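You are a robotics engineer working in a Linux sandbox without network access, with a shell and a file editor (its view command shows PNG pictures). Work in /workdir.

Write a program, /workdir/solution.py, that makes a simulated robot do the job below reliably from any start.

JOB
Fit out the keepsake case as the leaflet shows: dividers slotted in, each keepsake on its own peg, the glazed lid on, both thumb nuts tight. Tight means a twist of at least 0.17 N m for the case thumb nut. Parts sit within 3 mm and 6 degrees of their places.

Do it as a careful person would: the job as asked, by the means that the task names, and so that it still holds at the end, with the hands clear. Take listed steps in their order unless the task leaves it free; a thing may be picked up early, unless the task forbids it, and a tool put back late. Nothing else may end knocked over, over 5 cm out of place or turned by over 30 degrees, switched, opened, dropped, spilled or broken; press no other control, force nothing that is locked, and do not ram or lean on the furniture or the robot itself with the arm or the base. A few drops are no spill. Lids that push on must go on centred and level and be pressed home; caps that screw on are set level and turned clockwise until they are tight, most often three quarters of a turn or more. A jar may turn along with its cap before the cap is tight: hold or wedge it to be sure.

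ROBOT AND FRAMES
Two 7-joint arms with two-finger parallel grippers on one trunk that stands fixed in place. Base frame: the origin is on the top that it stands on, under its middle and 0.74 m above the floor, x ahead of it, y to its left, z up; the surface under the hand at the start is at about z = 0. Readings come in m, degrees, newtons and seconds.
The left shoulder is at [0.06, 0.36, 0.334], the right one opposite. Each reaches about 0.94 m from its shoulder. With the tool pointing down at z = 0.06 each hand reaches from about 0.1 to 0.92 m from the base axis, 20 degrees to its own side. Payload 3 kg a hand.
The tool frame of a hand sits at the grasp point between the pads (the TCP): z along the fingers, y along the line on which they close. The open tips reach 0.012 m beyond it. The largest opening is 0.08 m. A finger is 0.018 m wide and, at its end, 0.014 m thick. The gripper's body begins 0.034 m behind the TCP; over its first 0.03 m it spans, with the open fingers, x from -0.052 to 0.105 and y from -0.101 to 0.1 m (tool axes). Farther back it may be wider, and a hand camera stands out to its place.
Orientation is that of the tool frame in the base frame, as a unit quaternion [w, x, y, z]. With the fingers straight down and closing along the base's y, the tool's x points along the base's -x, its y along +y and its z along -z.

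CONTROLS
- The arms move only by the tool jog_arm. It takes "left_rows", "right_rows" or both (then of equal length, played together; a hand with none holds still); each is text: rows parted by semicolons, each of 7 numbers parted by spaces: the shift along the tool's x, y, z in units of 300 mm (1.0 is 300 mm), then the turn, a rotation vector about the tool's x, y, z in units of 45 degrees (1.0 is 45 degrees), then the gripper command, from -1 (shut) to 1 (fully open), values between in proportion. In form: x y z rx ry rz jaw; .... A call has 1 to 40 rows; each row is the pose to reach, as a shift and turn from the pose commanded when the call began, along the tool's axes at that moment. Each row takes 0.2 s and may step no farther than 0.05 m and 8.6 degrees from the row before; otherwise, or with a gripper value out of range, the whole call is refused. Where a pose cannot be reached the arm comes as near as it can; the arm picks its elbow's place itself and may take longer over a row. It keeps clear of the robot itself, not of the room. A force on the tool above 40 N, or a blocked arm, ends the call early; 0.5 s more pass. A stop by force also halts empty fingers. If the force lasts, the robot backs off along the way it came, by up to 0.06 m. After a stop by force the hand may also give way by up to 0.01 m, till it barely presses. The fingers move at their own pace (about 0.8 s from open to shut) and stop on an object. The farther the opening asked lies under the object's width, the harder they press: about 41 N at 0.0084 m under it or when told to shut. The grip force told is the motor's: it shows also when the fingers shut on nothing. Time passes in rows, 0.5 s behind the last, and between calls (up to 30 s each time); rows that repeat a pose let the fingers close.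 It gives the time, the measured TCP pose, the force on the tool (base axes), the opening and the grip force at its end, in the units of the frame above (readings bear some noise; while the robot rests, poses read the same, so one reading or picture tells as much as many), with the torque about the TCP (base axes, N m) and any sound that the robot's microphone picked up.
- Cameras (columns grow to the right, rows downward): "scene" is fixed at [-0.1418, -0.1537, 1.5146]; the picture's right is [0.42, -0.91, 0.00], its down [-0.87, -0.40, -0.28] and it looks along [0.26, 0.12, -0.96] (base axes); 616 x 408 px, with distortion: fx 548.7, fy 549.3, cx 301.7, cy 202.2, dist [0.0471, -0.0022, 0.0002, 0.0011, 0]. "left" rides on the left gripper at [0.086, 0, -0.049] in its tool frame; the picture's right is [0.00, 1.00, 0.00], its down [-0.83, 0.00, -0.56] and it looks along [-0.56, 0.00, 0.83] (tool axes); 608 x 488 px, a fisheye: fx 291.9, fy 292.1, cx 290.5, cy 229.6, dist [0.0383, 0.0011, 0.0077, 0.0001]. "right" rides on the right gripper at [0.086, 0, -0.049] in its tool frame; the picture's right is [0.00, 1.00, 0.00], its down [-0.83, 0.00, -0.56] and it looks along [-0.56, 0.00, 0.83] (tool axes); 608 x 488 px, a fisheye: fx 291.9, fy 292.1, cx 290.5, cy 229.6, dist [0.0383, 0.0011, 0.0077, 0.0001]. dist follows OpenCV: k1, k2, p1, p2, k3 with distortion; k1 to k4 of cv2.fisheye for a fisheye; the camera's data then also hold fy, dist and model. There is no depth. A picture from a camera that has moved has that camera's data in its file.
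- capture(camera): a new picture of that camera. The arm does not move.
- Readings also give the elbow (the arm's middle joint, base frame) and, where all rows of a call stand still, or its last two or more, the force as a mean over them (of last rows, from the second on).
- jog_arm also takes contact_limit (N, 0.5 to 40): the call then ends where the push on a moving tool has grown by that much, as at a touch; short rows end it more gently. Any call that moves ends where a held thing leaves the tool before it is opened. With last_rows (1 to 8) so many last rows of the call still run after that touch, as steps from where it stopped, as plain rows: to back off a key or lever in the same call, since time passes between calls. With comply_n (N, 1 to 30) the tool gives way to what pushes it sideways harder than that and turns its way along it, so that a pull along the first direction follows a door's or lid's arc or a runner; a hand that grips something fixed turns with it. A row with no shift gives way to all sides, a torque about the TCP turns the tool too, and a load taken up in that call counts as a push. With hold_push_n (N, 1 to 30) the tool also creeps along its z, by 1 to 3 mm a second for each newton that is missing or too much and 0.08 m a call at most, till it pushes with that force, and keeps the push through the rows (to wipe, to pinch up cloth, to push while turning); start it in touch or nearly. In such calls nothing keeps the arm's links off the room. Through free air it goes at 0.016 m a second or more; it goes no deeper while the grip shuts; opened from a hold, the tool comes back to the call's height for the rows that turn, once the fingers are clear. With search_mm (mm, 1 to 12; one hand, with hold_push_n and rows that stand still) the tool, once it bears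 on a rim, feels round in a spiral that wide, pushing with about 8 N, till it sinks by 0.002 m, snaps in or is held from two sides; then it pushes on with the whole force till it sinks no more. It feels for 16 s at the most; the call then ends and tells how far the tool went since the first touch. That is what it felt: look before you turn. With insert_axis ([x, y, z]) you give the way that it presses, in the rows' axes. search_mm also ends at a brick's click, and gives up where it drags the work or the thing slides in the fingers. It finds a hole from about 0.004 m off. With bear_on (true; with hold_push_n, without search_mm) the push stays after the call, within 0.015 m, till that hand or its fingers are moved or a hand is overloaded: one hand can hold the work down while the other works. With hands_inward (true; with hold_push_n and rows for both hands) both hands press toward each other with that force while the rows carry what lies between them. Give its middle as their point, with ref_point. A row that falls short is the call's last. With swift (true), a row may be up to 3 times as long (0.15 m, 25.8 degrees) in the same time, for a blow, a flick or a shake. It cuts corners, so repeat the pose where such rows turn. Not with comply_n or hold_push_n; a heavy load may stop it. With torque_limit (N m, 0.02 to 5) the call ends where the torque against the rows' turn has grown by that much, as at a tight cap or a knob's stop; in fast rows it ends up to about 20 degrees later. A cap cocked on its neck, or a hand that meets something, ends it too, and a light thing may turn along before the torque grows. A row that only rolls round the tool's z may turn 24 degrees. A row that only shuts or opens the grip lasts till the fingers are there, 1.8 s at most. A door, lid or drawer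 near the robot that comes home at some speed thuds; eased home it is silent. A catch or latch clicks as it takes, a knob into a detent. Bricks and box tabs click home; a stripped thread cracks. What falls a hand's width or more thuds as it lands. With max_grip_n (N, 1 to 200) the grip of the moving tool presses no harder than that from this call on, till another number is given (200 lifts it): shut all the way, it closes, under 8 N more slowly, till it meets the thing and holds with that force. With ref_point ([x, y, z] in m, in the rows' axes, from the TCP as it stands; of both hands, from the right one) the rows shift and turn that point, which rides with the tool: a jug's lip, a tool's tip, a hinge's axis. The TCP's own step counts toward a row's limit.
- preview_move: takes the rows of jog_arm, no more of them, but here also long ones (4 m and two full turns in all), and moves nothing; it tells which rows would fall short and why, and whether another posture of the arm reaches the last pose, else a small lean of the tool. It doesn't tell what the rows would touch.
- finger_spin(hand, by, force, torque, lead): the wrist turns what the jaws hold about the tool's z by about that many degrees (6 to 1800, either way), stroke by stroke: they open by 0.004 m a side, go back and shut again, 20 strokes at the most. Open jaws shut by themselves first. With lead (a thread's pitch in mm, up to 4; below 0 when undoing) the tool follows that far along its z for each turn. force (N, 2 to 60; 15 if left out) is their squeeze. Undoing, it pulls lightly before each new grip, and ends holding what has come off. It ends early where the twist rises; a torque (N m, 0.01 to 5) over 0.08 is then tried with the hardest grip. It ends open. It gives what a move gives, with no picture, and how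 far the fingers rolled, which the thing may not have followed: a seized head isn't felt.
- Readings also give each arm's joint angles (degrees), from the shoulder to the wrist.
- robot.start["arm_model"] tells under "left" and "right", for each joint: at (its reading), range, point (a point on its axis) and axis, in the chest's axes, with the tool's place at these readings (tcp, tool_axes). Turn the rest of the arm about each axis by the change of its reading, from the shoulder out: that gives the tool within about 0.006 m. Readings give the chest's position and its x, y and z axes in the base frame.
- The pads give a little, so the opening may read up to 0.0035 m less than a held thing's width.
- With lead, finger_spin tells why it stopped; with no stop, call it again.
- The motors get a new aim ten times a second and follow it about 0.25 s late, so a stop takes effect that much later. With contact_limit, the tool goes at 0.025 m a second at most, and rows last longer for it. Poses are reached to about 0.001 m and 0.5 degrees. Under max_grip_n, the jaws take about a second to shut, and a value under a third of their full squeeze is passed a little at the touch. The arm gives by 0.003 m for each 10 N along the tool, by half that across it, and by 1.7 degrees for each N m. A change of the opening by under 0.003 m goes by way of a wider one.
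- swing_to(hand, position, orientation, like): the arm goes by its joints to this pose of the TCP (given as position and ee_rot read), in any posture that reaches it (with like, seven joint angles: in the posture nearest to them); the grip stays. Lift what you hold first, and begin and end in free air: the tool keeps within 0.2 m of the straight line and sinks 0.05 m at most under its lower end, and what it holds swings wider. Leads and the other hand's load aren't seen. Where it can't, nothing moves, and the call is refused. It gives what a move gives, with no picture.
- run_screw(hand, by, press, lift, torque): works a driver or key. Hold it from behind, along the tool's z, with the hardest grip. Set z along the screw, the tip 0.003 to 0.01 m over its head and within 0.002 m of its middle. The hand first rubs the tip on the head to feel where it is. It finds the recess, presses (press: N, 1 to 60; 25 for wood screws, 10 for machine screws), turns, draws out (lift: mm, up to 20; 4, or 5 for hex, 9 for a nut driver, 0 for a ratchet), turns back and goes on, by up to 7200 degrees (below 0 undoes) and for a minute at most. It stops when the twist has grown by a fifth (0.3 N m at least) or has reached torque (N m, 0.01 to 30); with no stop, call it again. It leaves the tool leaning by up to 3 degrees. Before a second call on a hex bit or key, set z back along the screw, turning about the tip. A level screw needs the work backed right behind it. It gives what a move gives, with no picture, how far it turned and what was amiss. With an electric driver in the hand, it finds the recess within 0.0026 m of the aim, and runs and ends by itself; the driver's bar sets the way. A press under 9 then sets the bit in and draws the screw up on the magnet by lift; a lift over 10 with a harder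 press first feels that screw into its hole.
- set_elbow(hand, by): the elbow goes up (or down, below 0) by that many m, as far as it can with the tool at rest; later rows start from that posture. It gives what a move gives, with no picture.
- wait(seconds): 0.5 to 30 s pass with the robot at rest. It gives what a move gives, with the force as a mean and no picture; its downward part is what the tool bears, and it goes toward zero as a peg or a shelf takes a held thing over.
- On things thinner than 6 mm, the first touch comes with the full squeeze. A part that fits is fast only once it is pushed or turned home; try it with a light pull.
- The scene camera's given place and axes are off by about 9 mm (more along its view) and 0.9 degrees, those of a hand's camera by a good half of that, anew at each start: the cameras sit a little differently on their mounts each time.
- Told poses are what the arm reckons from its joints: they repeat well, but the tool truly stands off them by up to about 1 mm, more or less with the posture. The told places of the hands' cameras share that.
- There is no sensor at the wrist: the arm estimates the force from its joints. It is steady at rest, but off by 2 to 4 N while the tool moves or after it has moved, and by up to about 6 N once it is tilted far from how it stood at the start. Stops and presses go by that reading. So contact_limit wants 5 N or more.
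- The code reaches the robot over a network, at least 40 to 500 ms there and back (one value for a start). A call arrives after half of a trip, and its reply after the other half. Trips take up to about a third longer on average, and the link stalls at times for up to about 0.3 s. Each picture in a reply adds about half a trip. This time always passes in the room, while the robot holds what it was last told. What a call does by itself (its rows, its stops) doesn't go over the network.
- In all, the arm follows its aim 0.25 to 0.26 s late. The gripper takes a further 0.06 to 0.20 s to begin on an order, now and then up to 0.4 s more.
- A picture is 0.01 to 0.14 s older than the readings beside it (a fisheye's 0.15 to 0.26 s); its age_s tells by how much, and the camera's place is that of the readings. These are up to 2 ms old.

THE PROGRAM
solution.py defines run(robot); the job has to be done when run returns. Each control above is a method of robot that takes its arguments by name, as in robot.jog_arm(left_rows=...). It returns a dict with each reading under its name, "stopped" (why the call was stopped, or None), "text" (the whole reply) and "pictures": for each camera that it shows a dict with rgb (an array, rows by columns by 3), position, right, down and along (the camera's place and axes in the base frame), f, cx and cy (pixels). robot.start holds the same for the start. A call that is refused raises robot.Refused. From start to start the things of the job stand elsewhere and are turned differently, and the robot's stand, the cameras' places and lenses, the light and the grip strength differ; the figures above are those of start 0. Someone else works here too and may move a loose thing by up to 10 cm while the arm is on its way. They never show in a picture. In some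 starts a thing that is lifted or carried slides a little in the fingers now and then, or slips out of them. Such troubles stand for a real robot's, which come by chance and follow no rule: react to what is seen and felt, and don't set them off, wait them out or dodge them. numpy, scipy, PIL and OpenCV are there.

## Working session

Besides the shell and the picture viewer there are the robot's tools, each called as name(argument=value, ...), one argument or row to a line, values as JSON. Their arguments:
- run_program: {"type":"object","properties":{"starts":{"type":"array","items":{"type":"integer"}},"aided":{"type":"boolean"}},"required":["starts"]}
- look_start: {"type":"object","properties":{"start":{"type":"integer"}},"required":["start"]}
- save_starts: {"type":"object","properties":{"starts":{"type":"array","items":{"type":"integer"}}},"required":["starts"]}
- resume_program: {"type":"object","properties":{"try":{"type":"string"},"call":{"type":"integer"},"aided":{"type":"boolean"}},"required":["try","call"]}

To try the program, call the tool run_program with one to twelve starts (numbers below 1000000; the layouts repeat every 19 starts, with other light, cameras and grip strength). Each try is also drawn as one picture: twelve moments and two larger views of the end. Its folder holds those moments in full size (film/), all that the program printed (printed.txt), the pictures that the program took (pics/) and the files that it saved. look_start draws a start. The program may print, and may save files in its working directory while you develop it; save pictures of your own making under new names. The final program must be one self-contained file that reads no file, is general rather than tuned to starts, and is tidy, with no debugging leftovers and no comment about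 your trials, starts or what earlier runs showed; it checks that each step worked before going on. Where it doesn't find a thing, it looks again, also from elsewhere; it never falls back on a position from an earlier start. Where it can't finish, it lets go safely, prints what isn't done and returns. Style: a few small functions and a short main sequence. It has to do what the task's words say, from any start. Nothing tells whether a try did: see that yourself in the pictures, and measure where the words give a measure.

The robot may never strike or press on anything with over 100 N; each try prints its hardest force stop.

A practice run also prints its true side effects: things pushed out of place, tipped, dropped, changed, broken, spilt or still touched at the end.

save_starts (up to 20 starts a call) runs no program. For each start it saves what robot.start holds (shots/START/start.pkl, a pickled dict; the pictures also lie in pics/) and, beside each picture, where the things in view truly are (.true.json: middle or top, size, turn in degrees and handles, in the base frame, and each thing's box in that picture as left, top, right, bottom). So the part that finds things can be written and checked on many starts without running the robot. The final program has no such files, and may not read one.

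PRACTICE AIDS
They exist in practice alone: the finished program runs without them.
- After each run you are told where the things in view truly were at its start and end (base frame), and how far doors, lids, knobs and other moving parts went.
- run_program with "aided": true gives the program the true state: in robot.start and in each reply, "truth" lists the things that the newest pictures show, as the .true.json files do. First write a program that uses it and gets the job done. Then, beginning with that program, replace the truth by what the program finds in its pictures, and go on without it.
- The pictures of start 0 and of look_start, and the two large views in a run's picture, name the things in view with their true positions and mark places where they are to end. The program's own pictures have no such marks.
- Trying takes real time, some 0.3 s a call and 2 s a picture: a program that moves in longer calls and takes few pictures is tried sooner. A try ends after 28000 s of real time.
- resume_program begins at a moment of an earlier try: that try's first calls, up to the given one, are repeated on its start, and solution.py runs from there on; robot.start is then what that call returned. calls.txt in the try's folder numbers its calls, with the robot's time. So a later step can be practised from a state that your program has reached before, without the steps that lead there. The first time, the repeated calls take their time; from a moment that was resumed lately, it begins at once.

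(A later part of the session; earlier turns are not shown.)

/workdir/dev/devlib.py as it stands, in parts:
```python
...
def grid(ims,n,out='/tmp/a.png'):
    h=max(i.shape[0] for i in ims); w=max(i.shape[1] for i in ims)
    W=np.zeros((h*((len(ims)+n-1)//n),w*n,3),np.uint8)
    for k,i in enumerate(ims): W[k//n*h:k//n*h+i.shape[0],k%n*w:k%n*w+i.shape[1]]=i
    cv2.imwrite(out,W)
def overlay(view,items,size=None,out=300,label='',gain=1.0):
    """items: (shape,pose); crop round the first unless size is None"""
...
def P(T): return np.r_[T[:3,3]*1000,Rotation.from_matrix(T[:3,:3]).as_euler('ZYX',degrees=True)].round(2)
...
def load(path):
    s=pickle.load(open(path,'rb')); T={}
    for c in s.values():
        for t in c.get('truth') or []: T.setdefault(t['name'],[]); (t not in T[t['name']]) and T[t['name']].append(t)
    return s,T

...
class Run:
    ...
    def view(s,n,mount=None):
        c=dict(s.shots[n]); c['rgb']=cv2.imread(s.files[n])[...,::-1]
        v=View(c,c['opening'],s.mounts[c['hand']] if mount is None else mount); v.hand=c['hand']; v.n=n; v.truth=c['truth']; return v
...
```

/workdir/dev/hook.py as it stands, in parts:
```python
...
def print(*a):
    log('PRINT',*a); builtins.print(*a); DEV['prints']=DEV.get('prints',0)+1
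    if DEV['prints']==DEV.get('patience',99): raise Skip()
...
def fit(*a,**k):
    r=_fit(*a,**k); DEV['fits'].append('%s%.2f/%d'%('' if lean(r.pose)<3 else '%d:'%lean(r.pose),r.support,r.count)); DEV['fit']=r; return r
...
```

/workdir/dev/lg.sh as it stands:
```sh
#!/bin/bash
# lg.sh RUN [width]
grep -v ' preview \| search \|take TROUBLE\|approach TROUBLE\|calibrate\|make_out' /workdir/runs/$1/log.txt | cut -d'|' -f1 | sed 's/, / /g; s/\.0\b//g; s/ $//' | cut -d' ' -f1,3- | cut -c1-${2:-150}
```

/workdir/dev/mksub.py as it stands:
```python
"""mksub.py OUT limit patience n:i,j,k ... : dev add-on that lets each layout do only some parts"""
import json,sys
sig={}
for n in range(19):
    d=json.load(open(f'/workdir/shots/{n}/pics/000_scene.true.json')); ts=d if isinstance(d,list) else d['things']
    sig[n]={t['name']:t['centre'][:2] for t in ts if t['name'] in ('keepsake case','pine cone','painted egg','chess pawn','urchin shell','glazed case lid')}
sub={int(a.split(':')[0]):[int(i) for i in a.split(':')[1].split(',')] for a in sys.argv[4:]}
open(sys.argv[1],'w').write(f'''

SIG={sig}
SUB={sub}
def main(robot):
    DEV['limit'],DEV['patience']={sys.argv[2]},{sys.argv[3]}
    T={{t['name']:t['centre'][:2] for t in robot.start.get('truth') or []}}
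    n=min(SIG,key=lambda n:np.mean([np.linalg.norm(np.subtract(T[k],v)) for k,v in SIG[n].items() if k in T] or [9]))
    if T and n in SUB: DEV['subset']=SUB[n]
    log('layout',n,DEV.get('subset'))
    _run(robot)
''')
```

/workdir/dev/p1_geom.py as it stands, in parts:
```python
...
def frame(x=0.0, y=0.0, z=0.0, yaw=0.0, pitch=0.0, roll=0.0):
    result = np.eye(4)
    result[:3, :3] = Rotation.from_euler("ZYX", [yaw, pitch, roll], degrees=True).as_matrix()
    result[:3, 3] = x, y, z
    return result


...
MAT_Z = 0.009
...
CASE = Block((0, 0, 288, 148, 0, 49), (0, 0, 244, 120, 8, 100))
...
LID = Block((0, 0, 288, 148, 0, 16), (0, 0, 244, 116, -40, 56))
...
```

```bash
cd /workdir/dev; ./lg.sh 022_start23 | sed -n '2,200p' | grep -v 'approach.*True\|TRUTH-CH\|close_in at\|take width 3' | cut -c1-135
```

```text
#61 ===== long divider cpu 70
#79 look_at_load change [-0.7 -0.3 -0.1 0.3 -0 -0] at [400 117 80] err [-1.2 -0.2 -1.4] tilt 0/0
#79 take_aim goal [399.7 99.9 42.9 -89.9 -0 0.2] case [399.8 117 9 -89.8] [0.4 0.117 0.046]
#81 lower left -1.8 lag [-0.3 0.1 -1.8 -0.2] F [1.1 0.6 1.3 -0.09 0.07 -0.11]
#87 check_seat at [400 117 30] err [-0.2 -1 0] tilt 0/0 fit [0 -0.3 -1.4 -0.1 0.1 0]
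#87 ===== short divider cpu 72
#105 look_at_load change [-0.7 -0.2 0 0.3 -0 -0] at [401 180 80] err [-0.5 0.7 -1.2] tilt 0/0
#105 take_aim goal [376.9 179.9 42.2 -179.8 -0.1 0.2] case [399.9 117.2 9 -89.7] [0.4 0.117 0.046]
#107 lower left -0.3 lag [-0.5 -0.5 -0.3 0.1] F [0.6 -0.4 1.3 0.14 -0.16 -0.03]
#113 check_seat at [400 179 30] err [-1.3 -0.8 0] tilt 0/0 fit [-0 -0.1 0.1 -0.1 0 0]
#113 ===== short divider cpu 73
#131 look_at_load change [-0.7 -0.2 0 0.2 0 0] at [399 55 80] err [-0.6 0.2 -0.9] tilt 0/0
#131 take_aim goal [423 55.2 42.7 0.2 -0 0.3] case [399.8 116.2 9 -89.6] [0.4 0.117 0.046]
#133 lower left -0.2 lag [-0.4 -0.1 -0.2 -0.1] F [-0.6 -0.4 3.9 0.02 0.02 -0.19]
#139 check_seat at [400 54 30] err [0.3 -0.7 0] tilt 0/0 fit [0 0.1 0.1 -0.1 -0 -0]
#139 ===== short divider cpu 75
#158 look_at_load change [-0.3 -0.2 -0 -0 0 -0] at [400 116 80] err [-0 -0.3 -1.2] tilt 0/0
#158 take_aim goal [379.2 117.2 42.5 180.1 0.1 0] case [400.4 116.8 9 -90] [0.4 0.117 0.046]
#160 lower left -0.4 lag [0.3 -0.4 -0.4 0.1] F [-0.8 0.7 4.7 -0.26 -0.15 -0.08]
#166 check_seat at [400 117 30] err [-0.6 -0.2 0] tilt 0/0 fit [-0 -0.2 0.3 0.2 0 -0]
#166 ===== urchin shell cpu 77
#173 close_in TROUBLE it is not where it was 0.76/86 0.77/86 0.39/184 0.06/98
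#173 PRINT urchin shell: it is not where it was
#189 look_closer at [383 -102 20] err [0.3 -1.3 -0] tilt 0/0 doubtful False
#203 take width 28.4 in hand [0.2 -0 -22.5 -89.7 -0.1 0.1]
#207 look_at_load change [0 0 0 0 0 -0] at [431 209 77] err [0.7 -0.7 0.2] tilt 7/7
#207 take_aim goal [430.3 208.4 39.5 134.4 -0.1 -7] case [401.3 116.7 9 -90] [0.4 0.117 0.046]
#209 lower left 1.3 lag [0.3 -0 1.3 -0.1] F [0.8 3.4 0.7 -0.34 -0.07 -0.19]
#215 check_seat at [432 210 28] err [2.2 -1.2 -0] tilt 0/0 fit [0.4 -0.6 0.8 0 -0.1 0]
#215 ===== chess pawn cpu 88
#230 look_closer at [126 -12 9] err [-0.2 -0.1 -0.7] tilt 100/99 doubtful False
#232 approach right [119.9 -12 15.2 178.2 -0 -0] direct False
#244 take width 16.6 in hand [-24 0.1 -1.8 163.5 79 164.1]
#247 lower left -1.5 lag [-0.1 0.4 -1.5 0.2] F [-0.2 2.2 0.3 -0.06 0.03 -0.1]
#250 set_down BAD at [220 -80 22] err [94 -68 11.5] tilt 91/99
#265 look_closer at [219 -80 18] err [-0.5 0.4 -0.8] tilt 100/99 doubtful False
#267 approach right [214.4 -76.6 24.2 149.5 -0 0] direct False
#279 take width 16.7 in hand [-25.2 0 -2.5 147.9 78.1 148.4]
#282 lower left -1.5 lag [-0.2 0.3 -1.5 0.2] F [-1.5 4.3 1.7 -0.21 -0.16 -0.06]
#285 set_down at [220 -80 22] err [-0 0 2.6] tilt 91/99
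#300 look_closer at [219 -79 18] err [-0.1 -0.3 -0.7] tilt 100/99 doubtful False
#302 approach right [213.8 -76.3 24.2 150.1 -0 0] direct False
#314 take width 16.6 in hand [-25.1 0 -2.9 146.9 78.1 147.5]
#317 lower left -1.7 lag [-0.8 1 -1.7 0.1] F [-0.9 2.1 1.3 0.16 -0.24 -0.11]
#320 set_down at [220 -80 22] err [1 -1 2.6] tilt 91/99
#335 look_closer at [219 -80 18] err [-0.7 0.2 -0.9] tilt 100/99 doubtful False
#337 approach right [214.2 -76.7 24 148.2 -0 -0] direct False
#349 take width 16.7 in hand [-24.7 0.1 -1.6 128.1 73 129.4]
#352 lower left -1.4 lag [-0.7 0.6 -1.4 0.1] F [-0.1 2.4 3.1 -0.17 -0.05 0]
#355 set_down at [220 -80 21] err [-0 0 2.2] tilt 91/99
#370 look_closer at [220 -80 18] err [-0 0.2 -0.8] tilt 100/99 doubtful False
#372 approach right [214.8 -76.9 24 150.3 -0 -0] direct False
#384 take width 16.7 in hand [-23.9 -0 -2.8 -148.6 77.3 -149.3]
#387 lower left -1.1 lag [-0.4 0.2 -1.1 -0.1] F [0.1 1.6 1.2 -0.11 -0.12 0.01]
#390 set_down at [220 -80 22] err [-0 0 3.1] tilt 88/99
#405 look_closer at [218 -79 18] err [-0.6 0.2 -0.6] tilt 100/99 doubtful False
#407 approach right [213.3 -75.7 24.3 148.9 -0 -0] direct False
#419 take width 16.7 in hand [-24.9 0.1 -2.7 161.3 79.2 161.7]
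#422 lower left -1.4 lag [-0.7 0 -1.4 -0.1] F [1.1 3.8 0.2 -0.33 0.14 -0.11]
#425 set_down at [220 -80 22] err [1 -1 2.6] tilt 91/99
#440 look_closer at [219 -80 18] err [-0.4 0.4 -1] tilt 100/99 doubtful False
#442 approach right [213.5 -76.6 24 149.4 -0 -0] direct False
#452 END cpu 196 rss 216 MB
```

```bash
cd /workdir/dev; ./lg.sh 022_start26 | sed -n '2,200p' | grep -v 'TRUTH-CH\|close_in at\|take width 3\|take_aim' | cut -c1-150
```

```text
#62 ===== urchin shell cpu 74
#64 approach left [589.5 -85.5 21.7 -60 0 0] direct True
#76 take width 28.7 in hand [0 0 -21.6 60 -0.1 -0.2]
#80 look_at_load change [0 0 -0 -0 0 0] at [438 307 78] err [-0.3 0.4 -0.4] tilt 6/7
#82 lower left 7.4 lag [-1 -0.4 7.4 0.2] F [-0.6 -0.9 0 0.28 -0.09 0]
#82 goes_in MISS
#87 look_at_load change [0 0 -0 -0 0 0] at [438 309 78] err [0.2 0.5 -0] tilt 6/7
#88 goes_in MISS
#93 look_at_load change [0 0 -0 -0 0 0] at [438 308 77] err [-0 0.1 0.4] tilt 6/7
#95 lower left 6.2 lag [-0.5 -0.3 6.2 0.2] F [-0.7 -0.9 1.4 0.22 0.06 -0.03]
#95 goes_in MISS
#100 look_at_load change [0 0 -0 -0 0 0] at [439 308 78] err [-0.4 0.3 -0.2] tilt 7/7
#101 goes_in MISS
#102 PRINT urchin shell: it does not go in
#107 lower left 2.1 lag [-0.1 0.2 2.1 -0.2] F [0.3 0.1 0.7 0.16 0.09 0.01]
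#110 set_down BAD at [260 -20 20] err [-179 -328 -58] tilt 0/7
#124 look_closer at [260 -20 20] err [0.3 -0.4 -0.4] tilt 0/0 doubtful False
#126 approach left [260.3 -20.4 30.6 -90 -0 0] direct True
#138 take width 28.7 in hand [-0.3 0 -21.8 90 -0.1 0.1]
#142 look_at_load change [0 0 0 0 0 0] at [438 307 77] err [-0.1 0.3 -0.7] tilt 6/7
#144 lower left 7.1 lag [-0.4 -0.6 7.1 0.1] F [1 -0.9 -0.4 0.07 0.18 -0.06]
#144 goes_in MISS
#149 look_at_load change [0 0 0 0 0 0] at [439 308 77] err [-0.4 0.1 0.2] tilt 6/7
#151 lower left 0.9 lag [0.3 1 0.9 0.1] F [1.4 0.6 1.4 0.07 0.19 0.02]
#157 check_seat at [439 308 28] err [-0.5 -2.2 0] tilt 0/0 fit [-2 0.8 -0.4 0 -1.4 -0.5]
#157 ===== thread reel cpu 96
#169 look_closer at [128 -28 12] err [0.6 -0.7 -0.6] tilt 90/90 doubtful False
#171 approach left [119.7 -26 15.4 -191.9 -0 -0] direct False
#183 take width 24.9 in hand [-24.2 -0 -2.6 -89 87.1 -89]
#186 lower left 1.4 lag [-0.3 0.2 1.4 -0.2] F [-0.3 0.1 0.2 0.08 -0.01 -0.13]
#189 set_down BAD at [320 -20 22] err [193 7 9] tilt 89/90
#201 look_closer at [323 -24 21] err [0.5 0.2 -0.7] tilt 90/90 doubtful False
#204 approach right [330 -37 27.5 119.6 -27 0] direct False
#216 take width 24.9 in hand [25.6 0 -20 -175.8 63.3 3.8]
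#219 lower left 0.2 lag [0.5 -0.9 0.2 0.3] F [0.6 0.5 3.1 0.14 -0.01 0.02]
#222 set_down BAD at [480 -60 25] err [158 -36 3.1] tilt 0/90
#234 look_closer at [479 -61 25] err [-0.2 1.1 -0.3] tilt 0/0 doubtful False
#236 approach right [478.8 -60.9 41.7 90 -0 -0] direct True
#248 take width 24.9 in hand [-0.2 -0 -33.1 -89.8 -0.1 -0.2]
#252 look_at_load change [-0 0 0 0 0 0] at [439 183 83] err [-0.3 0.4 -0.8] tilt 0/0
#254 lower left -0.7 lag [0.1 -0.1 -0.7 -0] F [-0.9 -0.6 4.4 -0.13 -0.09 -0.12]
#260 check_seat at [439 187 33] err [-0.1 0.6 -0] tilt 0/0 fit [-0.6 -0.5 -0.7 -0 2.7 0.2]
#260 ===== chess pawn cpu 135
#262 approach right [220.3 34.3 40.3 75 0 0] direct True
#274 take width 15.6 in hand [0.2 -0.1 -31.9 -75 -0.1 -0.2]
#278 look_at_load change [0 0 0 -0 0 0] at [378 249 86] err [0.5 1 -1.3] tilt 0/3
#280 lower left -1 lag [0.5 0.5 -1 -0.2] F [0.5 3.1 2.8 -0.06 -0.26 -0.18]
#286 check_seat at [377 248 36] err [0.1 1.2 0] tilt 0/0 fit [-0.7 -0.5 -1.1 -0 1.7 -0.3]
#286 ===== toy lighthouse cpu 138
#300 look_closer at [515 -118 28] err [0.1 0.6 -0.1] tilt 0/0 doubtful False
#302 approach right [515.1 -118.4 39.9 75 0 -0] direct True
#314 take width 20.3 in hand [-0.6 0 -31.3 -74.8 0.1 0.1]
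#318 look_at_load change [0 -0 0 0 0 0] at [377 187 85] err [0.6 -0.1 0.2] tilt 0/1
#320 lower left 0.2 lag [0.7 0.2 0.2 0] F [-1.3 -0.6 2.5 0.01 -0.23 -0.14]
#326 check_seat at [377 187 36] err [0.7 0.8 0] tilt 0/0 fit [0.7 -0 0.9 0 0.4 -0.9]
#326 ===== painted egg cpu 144
#359 approach right [153 248.3 23.9 98.7 -15 0] direct False
#365 jog_arm  None ["right hand out of reach approached as far as the arm can: row 2 (row 2: the arm would meet the robot's body; short by 0.009 m and
#365 close_in TROUBLE the right hand did not get through 0.98/145 0.99/145 0.97/302 0.95/157
#365 PRINT painted egg: the right hand did not get through
#384 look_closer at [152 250 17] err [-0 0.4 0.1] tilt 0/0 doubtful False
#418 PRINT painted egg: no hand finds room to get there
#423 END cpu 175 rss 217 MB
```

```bash
cd /workdir/dev; for s in 24 25; do ./lg.sh 022_start$s 230 | sed -n '2,200p' | grep -v 'TRUTH-CH' | head -32; echo; done; grep preview ../runs/022_start25/log.txt | cut -c1-260 | head -3
```

```text
#61 ===== lid cpu 76
#63 approach left [328.6 518.5 26.1 -27.1 -0.1 0.2] direct True
#72 close_in at [299 460 16] err [0.1 -0.8 -0.7] tilt 0/0
#75 take width 15.6 in hand [-0.5 -66 -17.5 -0 -0 -0.1]
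#79 look_at_load change [-0 -0.2 -0.1 -0.1 -0.2 0] at [405 114 99] err [-0.7 -0.9 -1.1] tilt 0/0
#79 take_aim goal [474.1 114.9 76.7 -90.3 0.2 0.1] case [408 115.2 9 -90.3] [0.407 0.115 0.046]
#81 lower left 7.3 lag [-0.3 -0.3 7.3 0.1] F [0 -0.3 1.7 0.16 0.16 0.21]
#81 goes_in MISS
#86 look_at_load change [0.2 -0.1 1.4 0.1 -0.1 -0.7] at [408 115 99] err [-0.3 -0.9 -1.2] tilt 0/0
#86 take_aim goal [474.2 115.7 76.1 -90.2 0.2 0.9] case [408 115.8 9 -90.3] [0.407 0.115 0.046]
#88 lower left 20.3 lag [0.6 -0.1 20.3 -0.2] F [0.3 -0.4 2.6 0.35 0.06 0.12]
#88 goes_in MISS
#93 look_at_load change [-0.2 -0 0.1 -0.1 -0.1 -0.1] at [407 117 98] err [-0.5 -0.3 -0.7] tilt 0/0
#93 take_aim goal [474.5 116.5 76.2 -90.3 0.4 0.9] case [408.4 115.9 9 -90.3] [0.407 0.115 0.046]
#95 lower left 20.4 lag [0.9 -0.1 20.4 -0.1] F [0.2 1.3 3.3 0.25 0.26 0.26]
#95 goes_in MISS
#100 look_at_load change [0.1 -0 0.1 0 0 -0.1] at [407 116 98] err [-0.6 -0 -1] tilt 0/1
#100 take_aim goal [474.2 114.8 76.3 -90.3 0.4 1] case [408.2 115.8 9 -90.2] [0.407 0.115 0.046]
#102 lower left 10 lag [-0.5 -0.1 10 0.2] F [-0.6 -0.2 4.6 -0.12 0.33 0.14]
#102 goes_in MISS
#103 PRINT lid: it does not go in
#108 lower left -0 lag [0.6 0.4 -0 0.2] F [-0.4 -2 9.9 0.22 0.35 0.29]
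#111 set_down BAD at [320 360 19] err [-88 244 -79.8] tilt 1/1
#123 look_closer NONE [([0.321 0.361 0.017] 0)] doubtful False
#124 PRINT No look from there: no hand finds room to get there
#125 PRINT No look from there: no hand finds room to get there
#125 SKIP lid
#127 ===== thumb nut cpu 84
#130 approach right [112.8 143.7 14.7 150 -0 -0] direct True
#139 close_in at [113 144 5] err [-0.2 0.5 -0.4] tilt 0/0
#142 take width 23.9 in hand [0.2 -0 -15.2 -150.1 -0.1 0.1]
#146 look_at_load change [0 0 0 -0 0 -0] at [408 -16 95] err [-0.1 0.5 -0.7] tilt 0/0

#62 ===== urchin shell cpu 73
#65 approach right [114.6 150.1 21.5 165 -0 -0] direct True
#74 close_in at [115 151 11] err [1.3 -0.7 -0.3] tilt 0/0
#77 take width 28.5 in hand [0.5 0.1 -22 -164.8 0.2 -0.1]
#81 look_at_load change [0 -0 -0 -0 0 -0] at [459 289 77] err [0.2 -0.5 0.1] tilt 6/7
#81 take_aim goal [460.2 289.1 39.2 145.2 -3.3 -6.3] case [421.7 201.1 9 -94.7] [0.421 0.202 0.046]
#83 lower left 2.5 lag [-0 -0.4 2.5 -0.1] F [-2.8 -0.9 0 0.05 -0.16 0.07]
#89 check_seat at [460 291 28] err [-0.8 -3.8 0] tilt 0/0 fit [-1.9 1.6 1 -0 -0.5 -0.8]
#89 ===== lid cpu 77
#93 approach left [293.6 620.2 24.4 5.1 -0.6 -0.6] direct True
#102 close_in at [300 556 16] err [-0.4 -1 -0.9] tilt 0/0
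#105 take width 16 in hand [-0.2 -66 -16.8 179.8 -0.1 0.2]
#109 look_at_load change [0.4 0.1 -0 -0.1 0.7 -0.2] at [423 202 97] err [-0.3 -0.5 -1.8] tilt 0/0
#109 take_aim goal [488.8 198.2 75.1 -94.8 0.7 -0.1] case [422.3 204.2 9 -95.2] [0.422 0.204 0.046]
#111 lower left 14.9 lag [0.6 -0.3 14.9 0] F [1.4 -2.2 4.4 0.36 0.21 0.11]
#111 goes_in MISS
#116 look_at_load change [0.5 0.1 0.3 0 -2.1 0.2] at [422 204 98] err [-0.4 0.4 -1.7] tilt 2/2
#116 take_aim goal [489.2 199.6 75.3 -94.7 -1.5 0] case [422.6 205.3 9 -95.1] [0.422 0.204 0.046]
#118 lower left 15 lag [-0.7 -0.5 15 0.2] F [-1.3 -3.2 1.1 0.01 -0.05 0.35]
#118 goes_in MISS
#123 look_at_load change [0.2 -0.1 -0.6 0.1 -2.1 -0.5] at [422 205 98] err [-0.7 0.4 -1.2] tilt 2/2
#123 take_aim goal [490.3 202.7 75.3 -94.5 -3.6 -0.4] case [423.6 206.8 9 -94.8] [0.423 0.205 0.046]
#125 lower left 20.6 lag [1.2 0.2 20.6 -0.1] F [-0.6 -1.6 3.5 0.06 -0.01 -0.01]
#125 goes_in MISS
#130 look_at_load change [0.2 0.1 0.7 -0.2 0.1 0.5] at [422 207 99] err [-0.8 -0.2 -1] tilt 0/0
#130 take_aim goal [490.1 200.9 75.3 -94.5 -3.6 0.2] case [423.5 206.9 9 -94.9] [0.423 0.205 0.046]
#132 lower left 21.1 lag [-0.3 -0 21.1 -0.1] F [0.1 -2 2.3 0.04 0.14 0.09]
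#132 goes_in MISS
#133 PRINT lid: it does not go in
#135 set_down TROUBLE no hand finds room to get there
#135 PRINT The hand does not come free: no hand finds room to get there
#135 set_down TROUBLE no hand finds room to get there
```

```bash
cd /workdir/dev; for s in 22 18; do ./lg.sh 022_start$s 170 | sed -n '2,200p' | grep -v 'TRUTH-CH\|table bell\|BAD at .15'; echo; done; grep -h 'close_in TROUBLE' ../runs/022_start{22,18}/log.txt
```

```text
#63 approach left [155.7 -113.6 33.3 -105 -0 -0] direct True
#91 approach left [158.9 -110.9 34.9 -141 -6.5 -0.4] direct True
#120 approach left [156.6 -111 32.8 -105 0 -0] direct True
#134 ===== lid cpu 88
#141 approach right [306.8 287.1 25.8 2.2 0 -0.1] direct True
#149 close_in TROUBLE it is not where it was 0.81/271 0.82/271 0.86/473 0.94/203 0.88/630 0.96/157
#149 PRINT lid: it is not where it was
#157 jog_arm  None ['right hand out of reach approached as far as the arm can: row 12 (row 12: the arm would meet the other arm; short by 0.002 m and 4 degrees)']
#163 look_closer NONE [([0.304 0.354 0.017] 0)] doubtful False
#164 PRINT No look from there: no hand finds room to get there
#165 PRINT No look from there: no hand finds room to get there
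#165 SKIP lid
#167 ===== thumb nut cpu 93
#169 approach right [470.2 -246.4 24.5 45 -0 0] direct True
#174 close_in TROUBLE it is not where it was 0.74/82 0.74/82 0.40/177 0.11/95
#174 PRINT thumb nut: it is not where it was
#192 look_closer BAD at [557 -262 3] err [284.4 -130.6 -11.1] tilt 178/0 doubtful True
#206 look_closer NONE [([0.273 -0.131 0.014] 0) ([0.157 -0.112 0.005] 0)] doubtful False
#233 approach left [155.7 -112.1 15.6 -180 -0 -0] direct True
#242 close_in at [158 -113 5] err [0.9 -0.9 0.1] tilt 0/0
#245 take width 23.9 in hand [-0 0.1 -15.8 179.9 0.1 -0.2]
#249 look_at_load change [0 -0 0 -0 0 0] at [407 246 96] err [-0.6 1.4 0.2] tilt 0/0
#249 take_aim goal [406.8 247.5 89.9 -60.1 0.3 -0.2] case [406.6 114.3 9 -90.3] [0.407 0.115 0.046]
#251 lower left 7.2 lag [-0.7 0.2 7.2 0] F [-2.7 0.5 4.6 0.09 -0.11 0.02]
#252 finger_spin  None ['fingers rolled: 360' 'strokes: 3']
#256 finger_spin  None ['fingers rolled: 910' 'strokes: 6']
#260 finger_spin  None ['fingers rolled: 900' 'strokes: 6']
#262 tighten [{'name': 'case thumb nut' 'centre': [0.273 -0.131 0.014] 'size': [0.025 0.025 0.01] 'yaw': -16 'tilt': 0 'foot_top_z': [0.009 0.019]} {'name': 'case thumb n
#268 check_seat at [410 258 79] err [0.5 -0.8 -1] tilt 0/0 fit [-0.1 0.6 1 0 0.3 0]
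#268 PRINT The case is fitted out.
#269 jog_arm  None ['left hand out of reach approached as far as the arm can: row 4 (row 4: joint 2 7 at its end (1 is at the shoulder); short by 0.008 m and 2 degrees)']
#269 PRINT The hand is not parked: the left hand did not get through

#62 PRINT No look from there: no hand finds room to get there
#91 ===== urchin shell cpu 172
#93 approach right [396.5 -173.4 30.6 45 -0 0] direct True
#102 close_in at [397 -173 20] err [-0.4 0.1 0.2] tilt 0/0
#105 take width 28.4 in hand [-0.4 0 -22.1 -45 0 0.1]
#105 take_aim TROUBLE no hand finds room to get there
#105 PRINT urchin shell: no hand finds room to get there
#110 lower left 2 lag [0.2 -0.3 2 -0.3] F [0.6 -1.6 5.1 0.11 0.07 0.14]
#113 set_down BAD at [380 -200 20] err [-17 -27 0] tilt 0/0
#131 look_closer at [380 -199 20] err [0.2 0.8 -0.4] tilt 0/0 doubtful False
#133 approach right [380.2 -199.2 30.6 90 -0 -0] direct True
#142 close_in at [380 -200 20] err [0.2 0.5 -0.3] tilt 0/0
#145 take width 28.6 in hand [-0.1 0 -22.1 -90.1 0 0.2]
#149 look_at_load change [0 0 0 0 0 -0] at [436 108 76] err [-0.6 0.2 -0.8] tilt 6/6
#149 take_aim goal [436.7 106.7 39 134.7 0.2 -7] case [406.6 15.3 9 -90.4] [0.407 0.015 0.046]
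#151 lower left 4.8 lag [0.1 0.3 4.8 0.2] F [0.2 -1.4 0.2 0.17 -0.07 -0.1]
#151 goes_in MISS
#156 look_at_load change [0 0 0 0 0 -0] at [438 107 77] err [-0.1 0.2 -0.5] tilt 6/6
#156 take_aim goal [436.6 106.4 39 134.7 0.3 -7] case [406.3 15.3 9 -90.4] [0.407 0.015 0.046]
#158 lower left 0.3 lag [-0 -0 0.3 0.2] F [1.1 -1.1 2.3 0.09 0.19 -0.08]
#164 check_seat at [438 108 28] err [-1 0 0] tilt 0/0 fit [0.4 1.7 0.6 -0 0.2 -0.6]
#164 ===== painted egg cpu 189
#167 approach left [219.5 -157.2 34.5 -105 -0 0] direct True
#176 close_in at [220 -158 26] err [0.5 0.4 -0.5] tilt 0/0
#179 take width 25.4 in hand [0.1 0.1 -25.7 105.2 -0.3 0]
#183 look_at_load change [0 0 0 0 0 0] at [374 -76 83] err [-0.8 -0.2 -0.8] tilt 7/7
#183 take_aim goal [375.5 -74.5 43.1 -30.1 -3.5 -6.4] case [407.1 16.4 9 -89.9] [0.407 0.015 0.046]
#185 lower left -1.2 lag [0.3 -0.3 -1.2 0] F [-0.3 -1.3 4 0.11 0 -0.03]
#191 check_seat at [376 -77 34] err [1.2 5.4 0.5] tilt 0/0 fit [-0 -0.3 -1 -0 -0.9 0.1]
#191 ===== lid cpu 194
#193 approach left [363 410.1 26.7 -6.1 0.2 0.2] direct True
#195 close_in TROUBLE it is not where it was 0.80/302 0.81/302
#195 PRINT lid: it is not where it was
#210 look_closer NONE [([0.356 0.344 0.017] 0)] doubtful False
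#237 approach right [348.6 278.8 26 173.8 0 -0.3] direct True
#246 close_in at [357 344 16] err [0.6 0.3 -0.9] tilt 0/0
#249 take width 15.7 in hand [-0.3 -66 -17.4 179.8 0.2 -0]
#253 look_at_load change [0.1 0.2 0.1 -0.3 -0.1 -0.2] at [406 12 98] err [0.4 -1 -0.7] tilt 0/0
#253 take_aim goal [338.7 10.4 76 89.7 0.2 -0.1] case [405 10 9 -90.7] [0.406 0.012 0.046]
#255 lower left 19.2 lag [-0 0.5 19.2 -0.3] F [-0.7 -1.7 4.2 0.11 -0.28 -0.09]
#255 goes_in MISS
#260 look_at_load change [0.1 0.1 0.8 -0.1 0 0.7] at [405 9 100] err [-0 -0.6 -0.3] tilt 0/0
#260 take_aim goal [338.8 9.8 76.3 89.8 0.2 0.5] case [404.8 9.5 9 -90.7] [0.406 0.012 0.046]
#262 lower left 20.1 lag [0.4 0.4 20.1 0] F [1.2 -1.2 3.4 0.21 0.06 0.06]
#262 goes_in MISS
#267 look_at_load change [0.1 0 0 0 0.1 0] at [404 10 98] err [0.3 -0.2 -0.9] tilt 0/0
#267 take_aim goal [338.6 9.1 76.5 89.8 0.4 0.6] case [404.7 9.2 9 -90.8] [0.406 0.012 0.046]
#269 lower left 20.2 lag [0.2 -0.1 20.2 0.2] F [1.2 -1.3 4.4 0.25 0.01 -0.14]
#269 goes_in MISS
#274 look_at_load change [-0.3 -0 -0.1 0 0.4 -0] at [404 9 97] err [-0 -0.3 -0.9] tilt 0/0
#274 take_aim goal [338.7 12 75.9 89.7 0.9 0.6] case [405.1 10.4 9 -90.8] [0.406 0.012 0.046]
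#276 lower left 14.1 lag [0.8 -0.2 14.1 -0] F [3.5 -0.9 0.9 0.17 0.14 0.09]
#276 goes_in MISS
#277 PRINT lid: it does not go in
#283 lower left -0.1 lag [0.3 0.2 -0.1 0] F [0.1 0.7 6 -0.05 -0.04 0.06]
#286 set_down BAD at [360 260 19] err [-44 251 -78.7] tilt 0/0
#300 look_closer at [361 261 17] err [0.3 0.8 -0.5] tilt 0/0 doubtful False
#303 approach left [361.8 326.7 26.1 -0.4 0 0] direct True
#305 close_in TROUBLE it is not where it was 0.80/303 0.80/303
#305 PRINT lid: it is not where it was
#305 SKIP lid
#307 ===== thumb nut cpu 217
#309 approach left [91.6 -115.1 15.3 -120 -0 -0] direct True
#318 close_in at [91 -115 5] err [0.2 1.4 -0.4] tilt 0/0
#321 take width 24 in hand [0.1 0 -15.6 120 -0.1 -0.1]
#325 look_at_load change [-0 -0 0 -0 0 -0] at [403 -123 96] err [0.1 1.7 -0.1] tilt 0/0
#325 take_aim goal [404.1 -120.6 89.7 -105.2 0.1 -0.1] case [405.2 12.7 9 -90.2] [0.405 0.012 0.046]
#327 lower left 6.2 lag [0 -0.7 6.2 -0.3] F [-0.1 -1.6 0 -0.13 -0.01 -0.01]
#328 finger_spin  None ['fingers rolled: 360' 'strokes: 3']
#332 finger_spin  None ['fingers rolled: 900' 'strokes: 6']
#336 finger_spin  None ['fingers rolled: 890' 'strokes: 6']
#338 tighten [{'name': 'case thumb nut' 'centre': [0.097 -0.185 0.005] 'size': [0.025 0.025 0.01] 'yaw': 57 'tilt': 0 'foot_top_z': [0 0.01]} {'name': 'case thumb nut' 'c
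#344 check_seat at [399 -120 79] err [0.3 -1.1 -1] tilt 0/0 fit [-0.6 -0 1.1 0 0.1 -0.3]
#344 PRINT The case is fitted out.
#345 END cpu 220 rss 308 MB

#149 t282 close_in TROUBLE it is not where it was 0.81/271 0.82/271 0.86/473 0.94/203 0.88/630 0.96/157
#174 t329 close_in TROUBLE it is not where it was 0.74/82 0.74/82 0.40/177 0.11/95
#195 t328 close_in TROUBLE it is not where it was 0.80/302 0.81/302
#305 t500 close_in TROUBLE it is not where it was 0.80/303 0.80/303
```

```bash
cd /workdir/dev; sed -n '78,103p' ../runs/022_start26/calls.txt | cut -c1-120 | tr '\n' ';'; grep -n 'take_aim' ../runs/022_start26/log.txt | head -6 | cut -c1-200; ls ../runs/022_start26 ../runs/022_start26/film; python - <<'E'
from devlib import *
r=Run('022_start26'); print(sorted(r.shots)[14:30])
ims=[np.ascontiguousarray(np.uint8(r.view(n).image[::-1,::-1,::-1])) for n in (80,87,93,100)]
grid(ims,2)
E
```

```text
78 168.7 s jog_arm;79 170.2 s wait;80 170.7 s capture;81 173.6 s jog_arm;82 175.9 s jog_arm;83 178.8 s jog_arm;84 180.8 s preview_move;85 182.4 s jog_arm;86 184.0 s wait;87 184.5 s capture;88 187.1 s jog_arm;89 188.9 s jog_arm;90 190.8 s preview_move;91 192.4 s jog_arm;92 194.0 s wait;93 194.5 s capture;94 197.4 s jog_arm;95 200.0 s jog_arm;96 202.8 s jog_arm;97 204.8 s preview_move;98 206.4 s jog_arm;99 208.0 s wait;100 208.5 s capture;101 211.1 s jog_arm;102 212.9 s jog_arm;103 214.4 s wait;25:#80 t170 take_aim goal [436.5, 308.5, 38.5, -60.3, -5.8, 3.6] case [407.5, 214.9, 9.0, -90.1] [0.407, 0.215, 0.046] | 173:0.78/78 0.93/304
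29:#87 t184 take_aim goal [436.3, 308.6, 38.4, -60.2, -5.9, 3.6] case [407.6, 214.7, 9.0, -90.0] [0.407, 0.215, 0.046] | 173:0.77/79 0.90/305
32:#93 t194 take_aim goal [435.5, 309.9, 38.4, -60.2, -5.8, 3.6] case [407.7, 214.5, 9.0, -90.1] [0.407, 0.215, 0.046] | 173:0.75/77 0.94/304
36:#100 t208 take_aim goal [437.2, 307.0, 38.8, -60.2, -5.9, 3.5] case [407.6, 214.5, 9.0, -90.1] [0.407, 0.215, 0.046] | 173:0.56/79 0.91/304
50:#142 t294 take_aim goal [438.3, 307.3, 38.6, -45.1, -0.2, 6.9] case [407.7, 215.0, 9.0, -90.1] [0.407, 0.215, 0.046] | 173:0.74/77 0.85/279
54:#149 t308 take_aim goal [435.9, 305.3, 38.4, -45.1, -0.2, 6.9] case [407.4, 214.8, 9.0, -90.1] [0.407, 0.215, 0.046] | 173:0.76/79 0.86/279
../runs/022_start26:
calls.txt
film
film.png
log.txt
meta.pkl
pics
printed.txt
solution.py

../runs/022_start26/film:
00_0s.png
01_27s.png
02_68s.png
03_89s.png
04_142s.png
05_200s.png
06_250s.png
07_343s.png
08_430s.png
09_539s.png
10_747s.png
11_802s.png
[66, 69, 72, 80, 87, 93, 100, 114, 118, 124, 128, 131, 134, 142, 149, 157]
```

View /tmp/a.png

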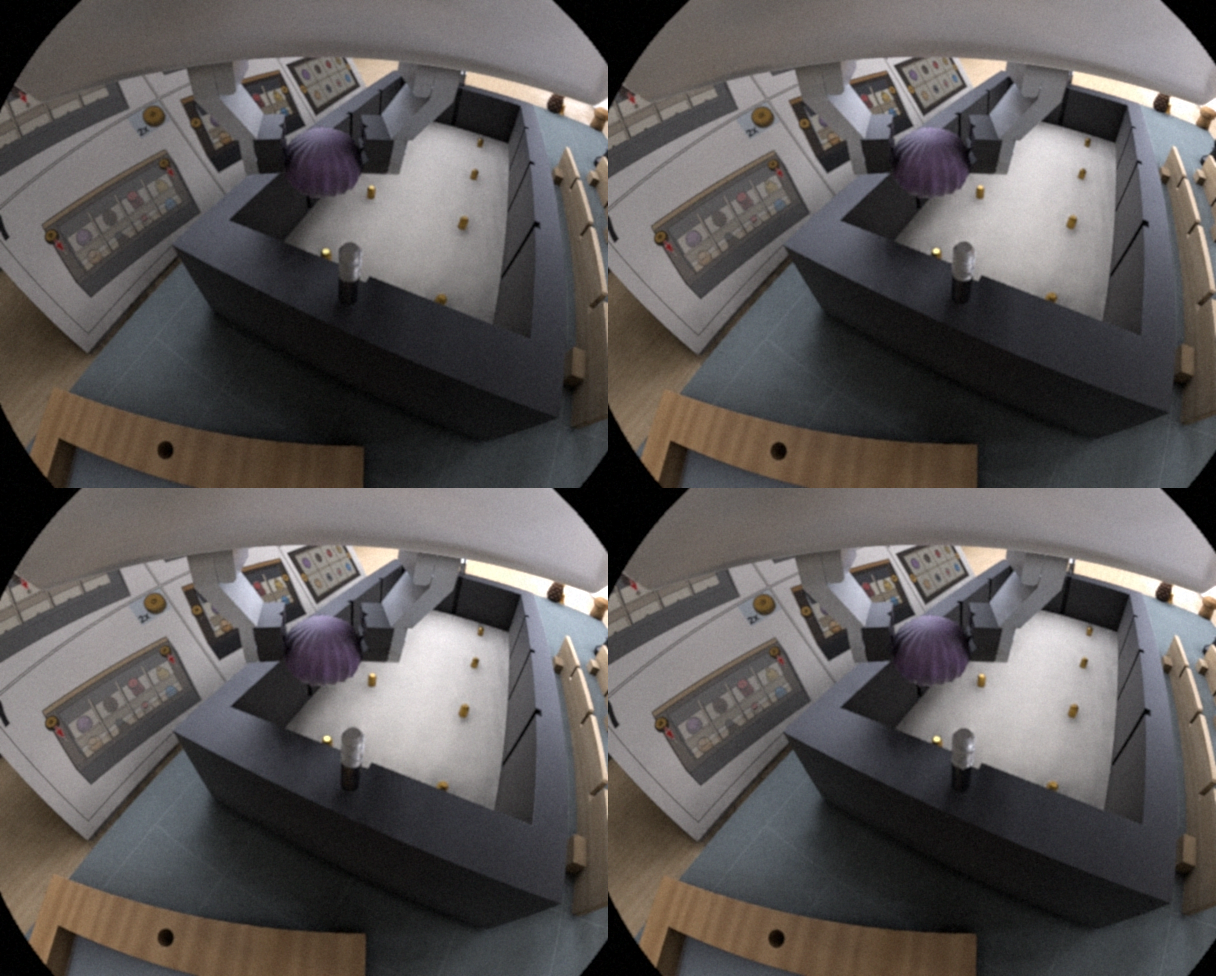

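```bash
cd /workdir/dev
python - <<'E'
from devlib import *
import pickle
ims=[]
for name,n in (('022_start24',79),('022_start18',253)):
    r=Run(name); L=pickle.load(open(r.dir+'/meta.pkl','rb'))['loads']; ih=[l for l in L if l[0]==n][0][2]
    v=r.view(n); t=[t for t in v.truth if t['name']=='keepsake case'][0]
    c=fit(CASE,frame(*t['centre'][:2],MAT_Z,-90),[v],(2.5,2.5,.7),(.15,.15,.7),(12,4,1),[(LID,v.tool@ih)])
    print(P(c.pose),c[1:],t['centre'])
    ims.append(overlay(v,[(CASE,c.pose),(LID,v.tool@ih)],None,900,gain=1.6))
grid(ims,2)
E
```

```text
[408.07 115.38  10.29 -90.26  -0.04   0.  ] (np.float64(0.8473282442748091), 131) [0.407, 0.115, 0.046]
[404.91   9.78  10.22 -90.7    0.07  -0.01] (np.float64(0.8680555555555556), 144) [0.406, 0.012, 0.046]
```

View /tmp/a.png

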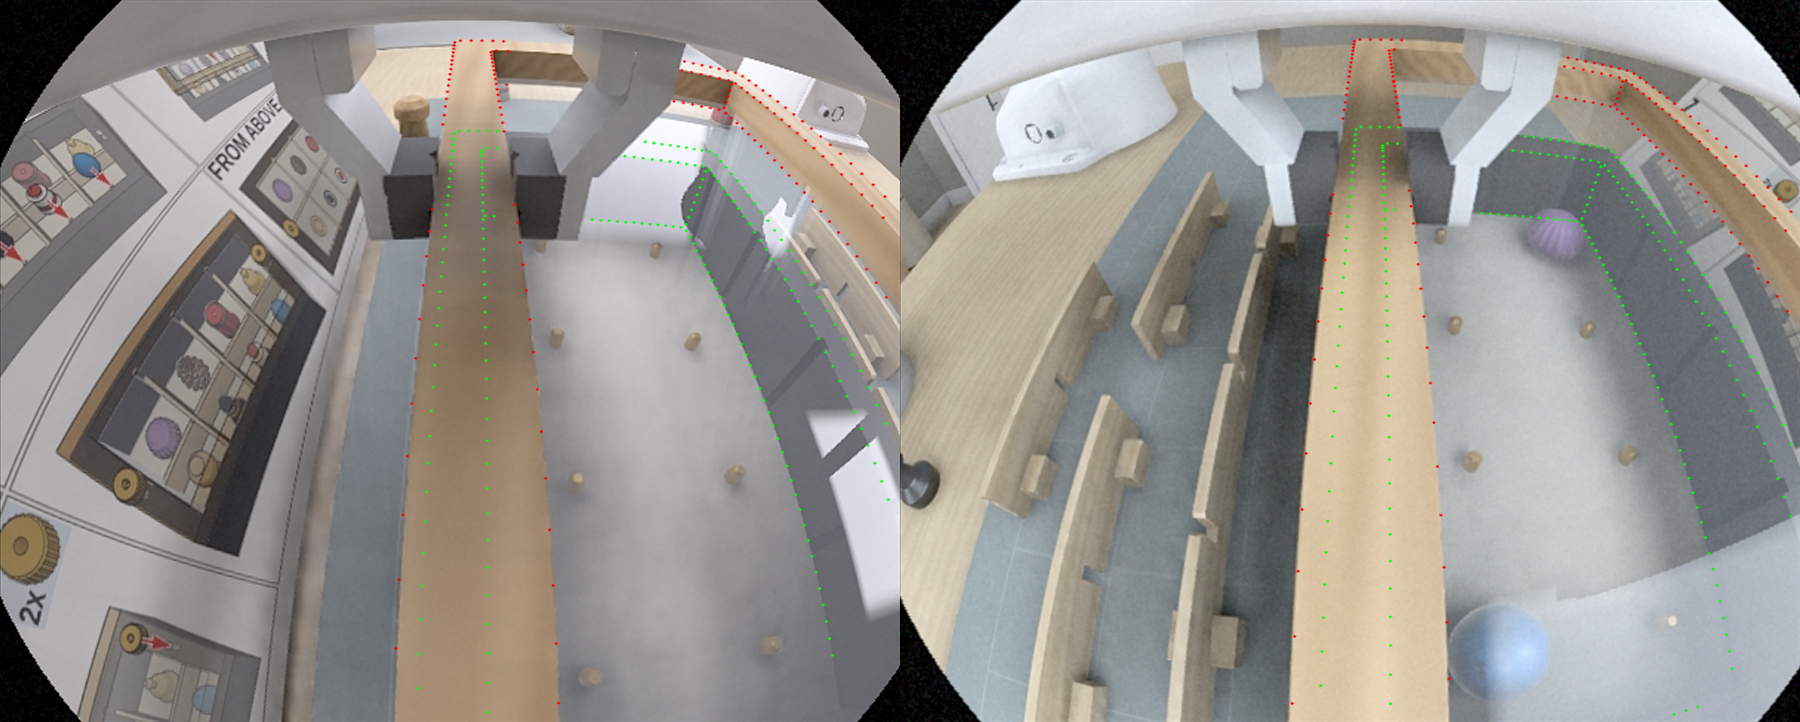

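```bash
cd /workdir/dev; python - <<'E'
from devlib import *
r=Run('022_start23')
seen={}
for n in (58,87,166,215):
    n=max(k for k in r.shots if k<=n)
    for t in r.shots[n]['truth']:
        if 'divider' in t['name'] or 'case' in t['name'] or 'board' in t['name']: print(n,t['name'],t['centre'],t['size'],t['foot_top_z'])
E
grep -h 'check_seat' ../runs/02[12]*/log.txt | sed 's/, / /g' | awk '{print}' | grep ' 30.0\]' | cut -d'|' -f1 | sed 's/.*fit//' | tr '\n' ' '
```

```text
57 keepsake case [0.4, 0.117, 0.046] [0.288, 0.148, 0.073] [0.009, 0.082]
57 long divider [0.282, 0.117, 0.022] [0.249, 0.004, 0.026] [0.009, 0.035]
57 short divider [0.235, 0.197, 0.022] [0.125, 0.004, 0.026] [0.009, 0.035]
57 short divider [0.236, 0.037, 0.022] [0.125, 0.004, 0.026] [0.009, 0.035]
57 short divider [0.19, 0.117, 0.022] [0.125, 0.004, 0.026] [0.009, 0.035]
57 glazed case lid [0.288, 0.401, 0.017] [0.288, 0.148, 0.016] [0.009, 0.025]
57 case thumb nut [0.089, 0.159, 0.005] [0.025, 0.025, 0.01] [0.0, 0.01]
57 case thumb nut [0.091, -0.114, 0.005] [0.025, 0.025, 0.01] [0.0, 0.01]
87 keepsake case [0.4, 0.117, 0.046] [0.288, 0.148, 0.073] [0.009, 0.082]
87 long divider [0.4, 0.118, 0.03] [0.249, 0.004, 0.026] [0.017, 0.043]
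87 short divider [0.235, 0.197, 0.022] [0.125, 0.004, 0.026] [0.009, 0.035]
87 short divider [0.236, 0.037, 0.022] [0.125, 0.004, 0.026] [0.009, 0.035]
87 short divider [0.19, 0.117, 0.022] [0.125, 0.004, 0.026] [0.009, 0.035]
87 glazed case lid [0.288, 0.401, 0.017] [0.288, 0.148, 0.016] [0.009, 0.025]
87 case thumb nut [0.089, 0.159, 0.005] [0.025, 0.025, 0.01] [0.0, 0.01]
87 case thumb nut [0.091, -0.114, 0.005] [0.025, 0.025, 0.01] [0.0, 0.01]
166 keepsake case [0.4, 0.117, 0.046] [0.288, 0.148, 0.073] [0.009, 0.082]
166 long divider [0.401, 0.117, 0.03] [0.249, 0.004, 0.026] [0.017, 0.043]
166 short divider [0.401, 0.117, 0.03] [0.125, 0.004, 0.026] [0.017, 0.043]
166 short divider [0.4, 0.055, 0.03] [0.125, 0.004, 0.026] [0.017, 0.043]
166 short divider [0.401, 0.18, 0.03] [0.125, 0.004, 0.026] [0.017, 0.043]
166 glazed case lid [0.288, 0.401, 0.017] [0.288, 0.148, 0.016] [0.009, 0.025]
166 case thumb nut [0.089, 0.159, 0.005] [0.025, 0.025, 0.01] [0.0, 0.01]
166 case thumb nut [0.091, -0.114, 0.005] [0.025, 0.025, 0.01] [0.0, 0.01]
215 keepsake case [0.4, 0.117, 0.046] [0.288, 0.148, 0.073] [0.009, 0.082]
215 long divider [0.4, 0.117, 0.03] [0.249, 0.004, 0.026] [0.017, 0.043]
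215 short divider [0.4, 0.117, 0.03] [0.125, 0.004, 0.026] [0.017, 0.043]
215 short divider [0.4, 0.055, 0.03] [0.125, 0.004, 0.026] [0.017, 0.043]
215 short divider [0.4, 0.179, 0.03] [0.125, 0.004, 0.026] [0.017, 0.043]
215 glazed case lid [0.288, 0.401, 0.017] [0.288, 0.148, 0.016] [0.009, 0.025]
215 case thumb nut [0.089, 0.159, 0.005] [0.025, 0.025, 0.01] [0.0, 0.01]
215 case thumb nut [0.091, -0.114, 0.005] [0.025, 0.025, 0.01] [0.0, 0.01]
 [-0.1 -0.0 0.0 -0.2 -0.0 -0.1]   [-0.0 -0.5 0.2 -0.2 0.0 -0.0]   [0.0 -0.4 0.1 0.0 0.0 0.1]   [0.0 0.6 0.1 -0.1 0.0 0.2]   [-0.5 0.1 0.3 -0.0 -0.0 -0.0]   [-0.8 0.2 0.2 -0.0 -0.0 -0.1]   [-0.0 -0.2 -0.0 -0.1 -0.0 -0.3]   [0.0 -0.1 0.1 0.1 0.0 -0.1]   [-0.0 0.5 0.2 0.0 0.0 -0.0]   [-0.6 0.4 0.3 -0.1 0.0 -0.0]   [-0.0 -0.3 0.2 -0.3 0.0 0.0]   [-0.0 -0.5 -1.5 0.0 0.0 0.0]   [0.0 0.5 0.2 -0.1 -0.0 -0.0]   [0.0 -0.3 -1.4 -0.1 0.1 0.0]   [-0.0 -0.1 0.1 -0.1 0.0 0.0]   [0.0 0.1 0.1 -0.1 -0.0 -0.0]   [-0.0 -0.2 0.3 0.2 0.0 -0.0]   [-0.1 0.1 -0.8 -0.1 0.0 -0.0]   [-0.0 -0.4 0.3 -0.2 -0.0 0.0]   [0.0 -0.1 0.4 -0.3 0.0 -0.1]   [-0.0 -0.5 0.4 -0.2 0.0 -0.1]  
```

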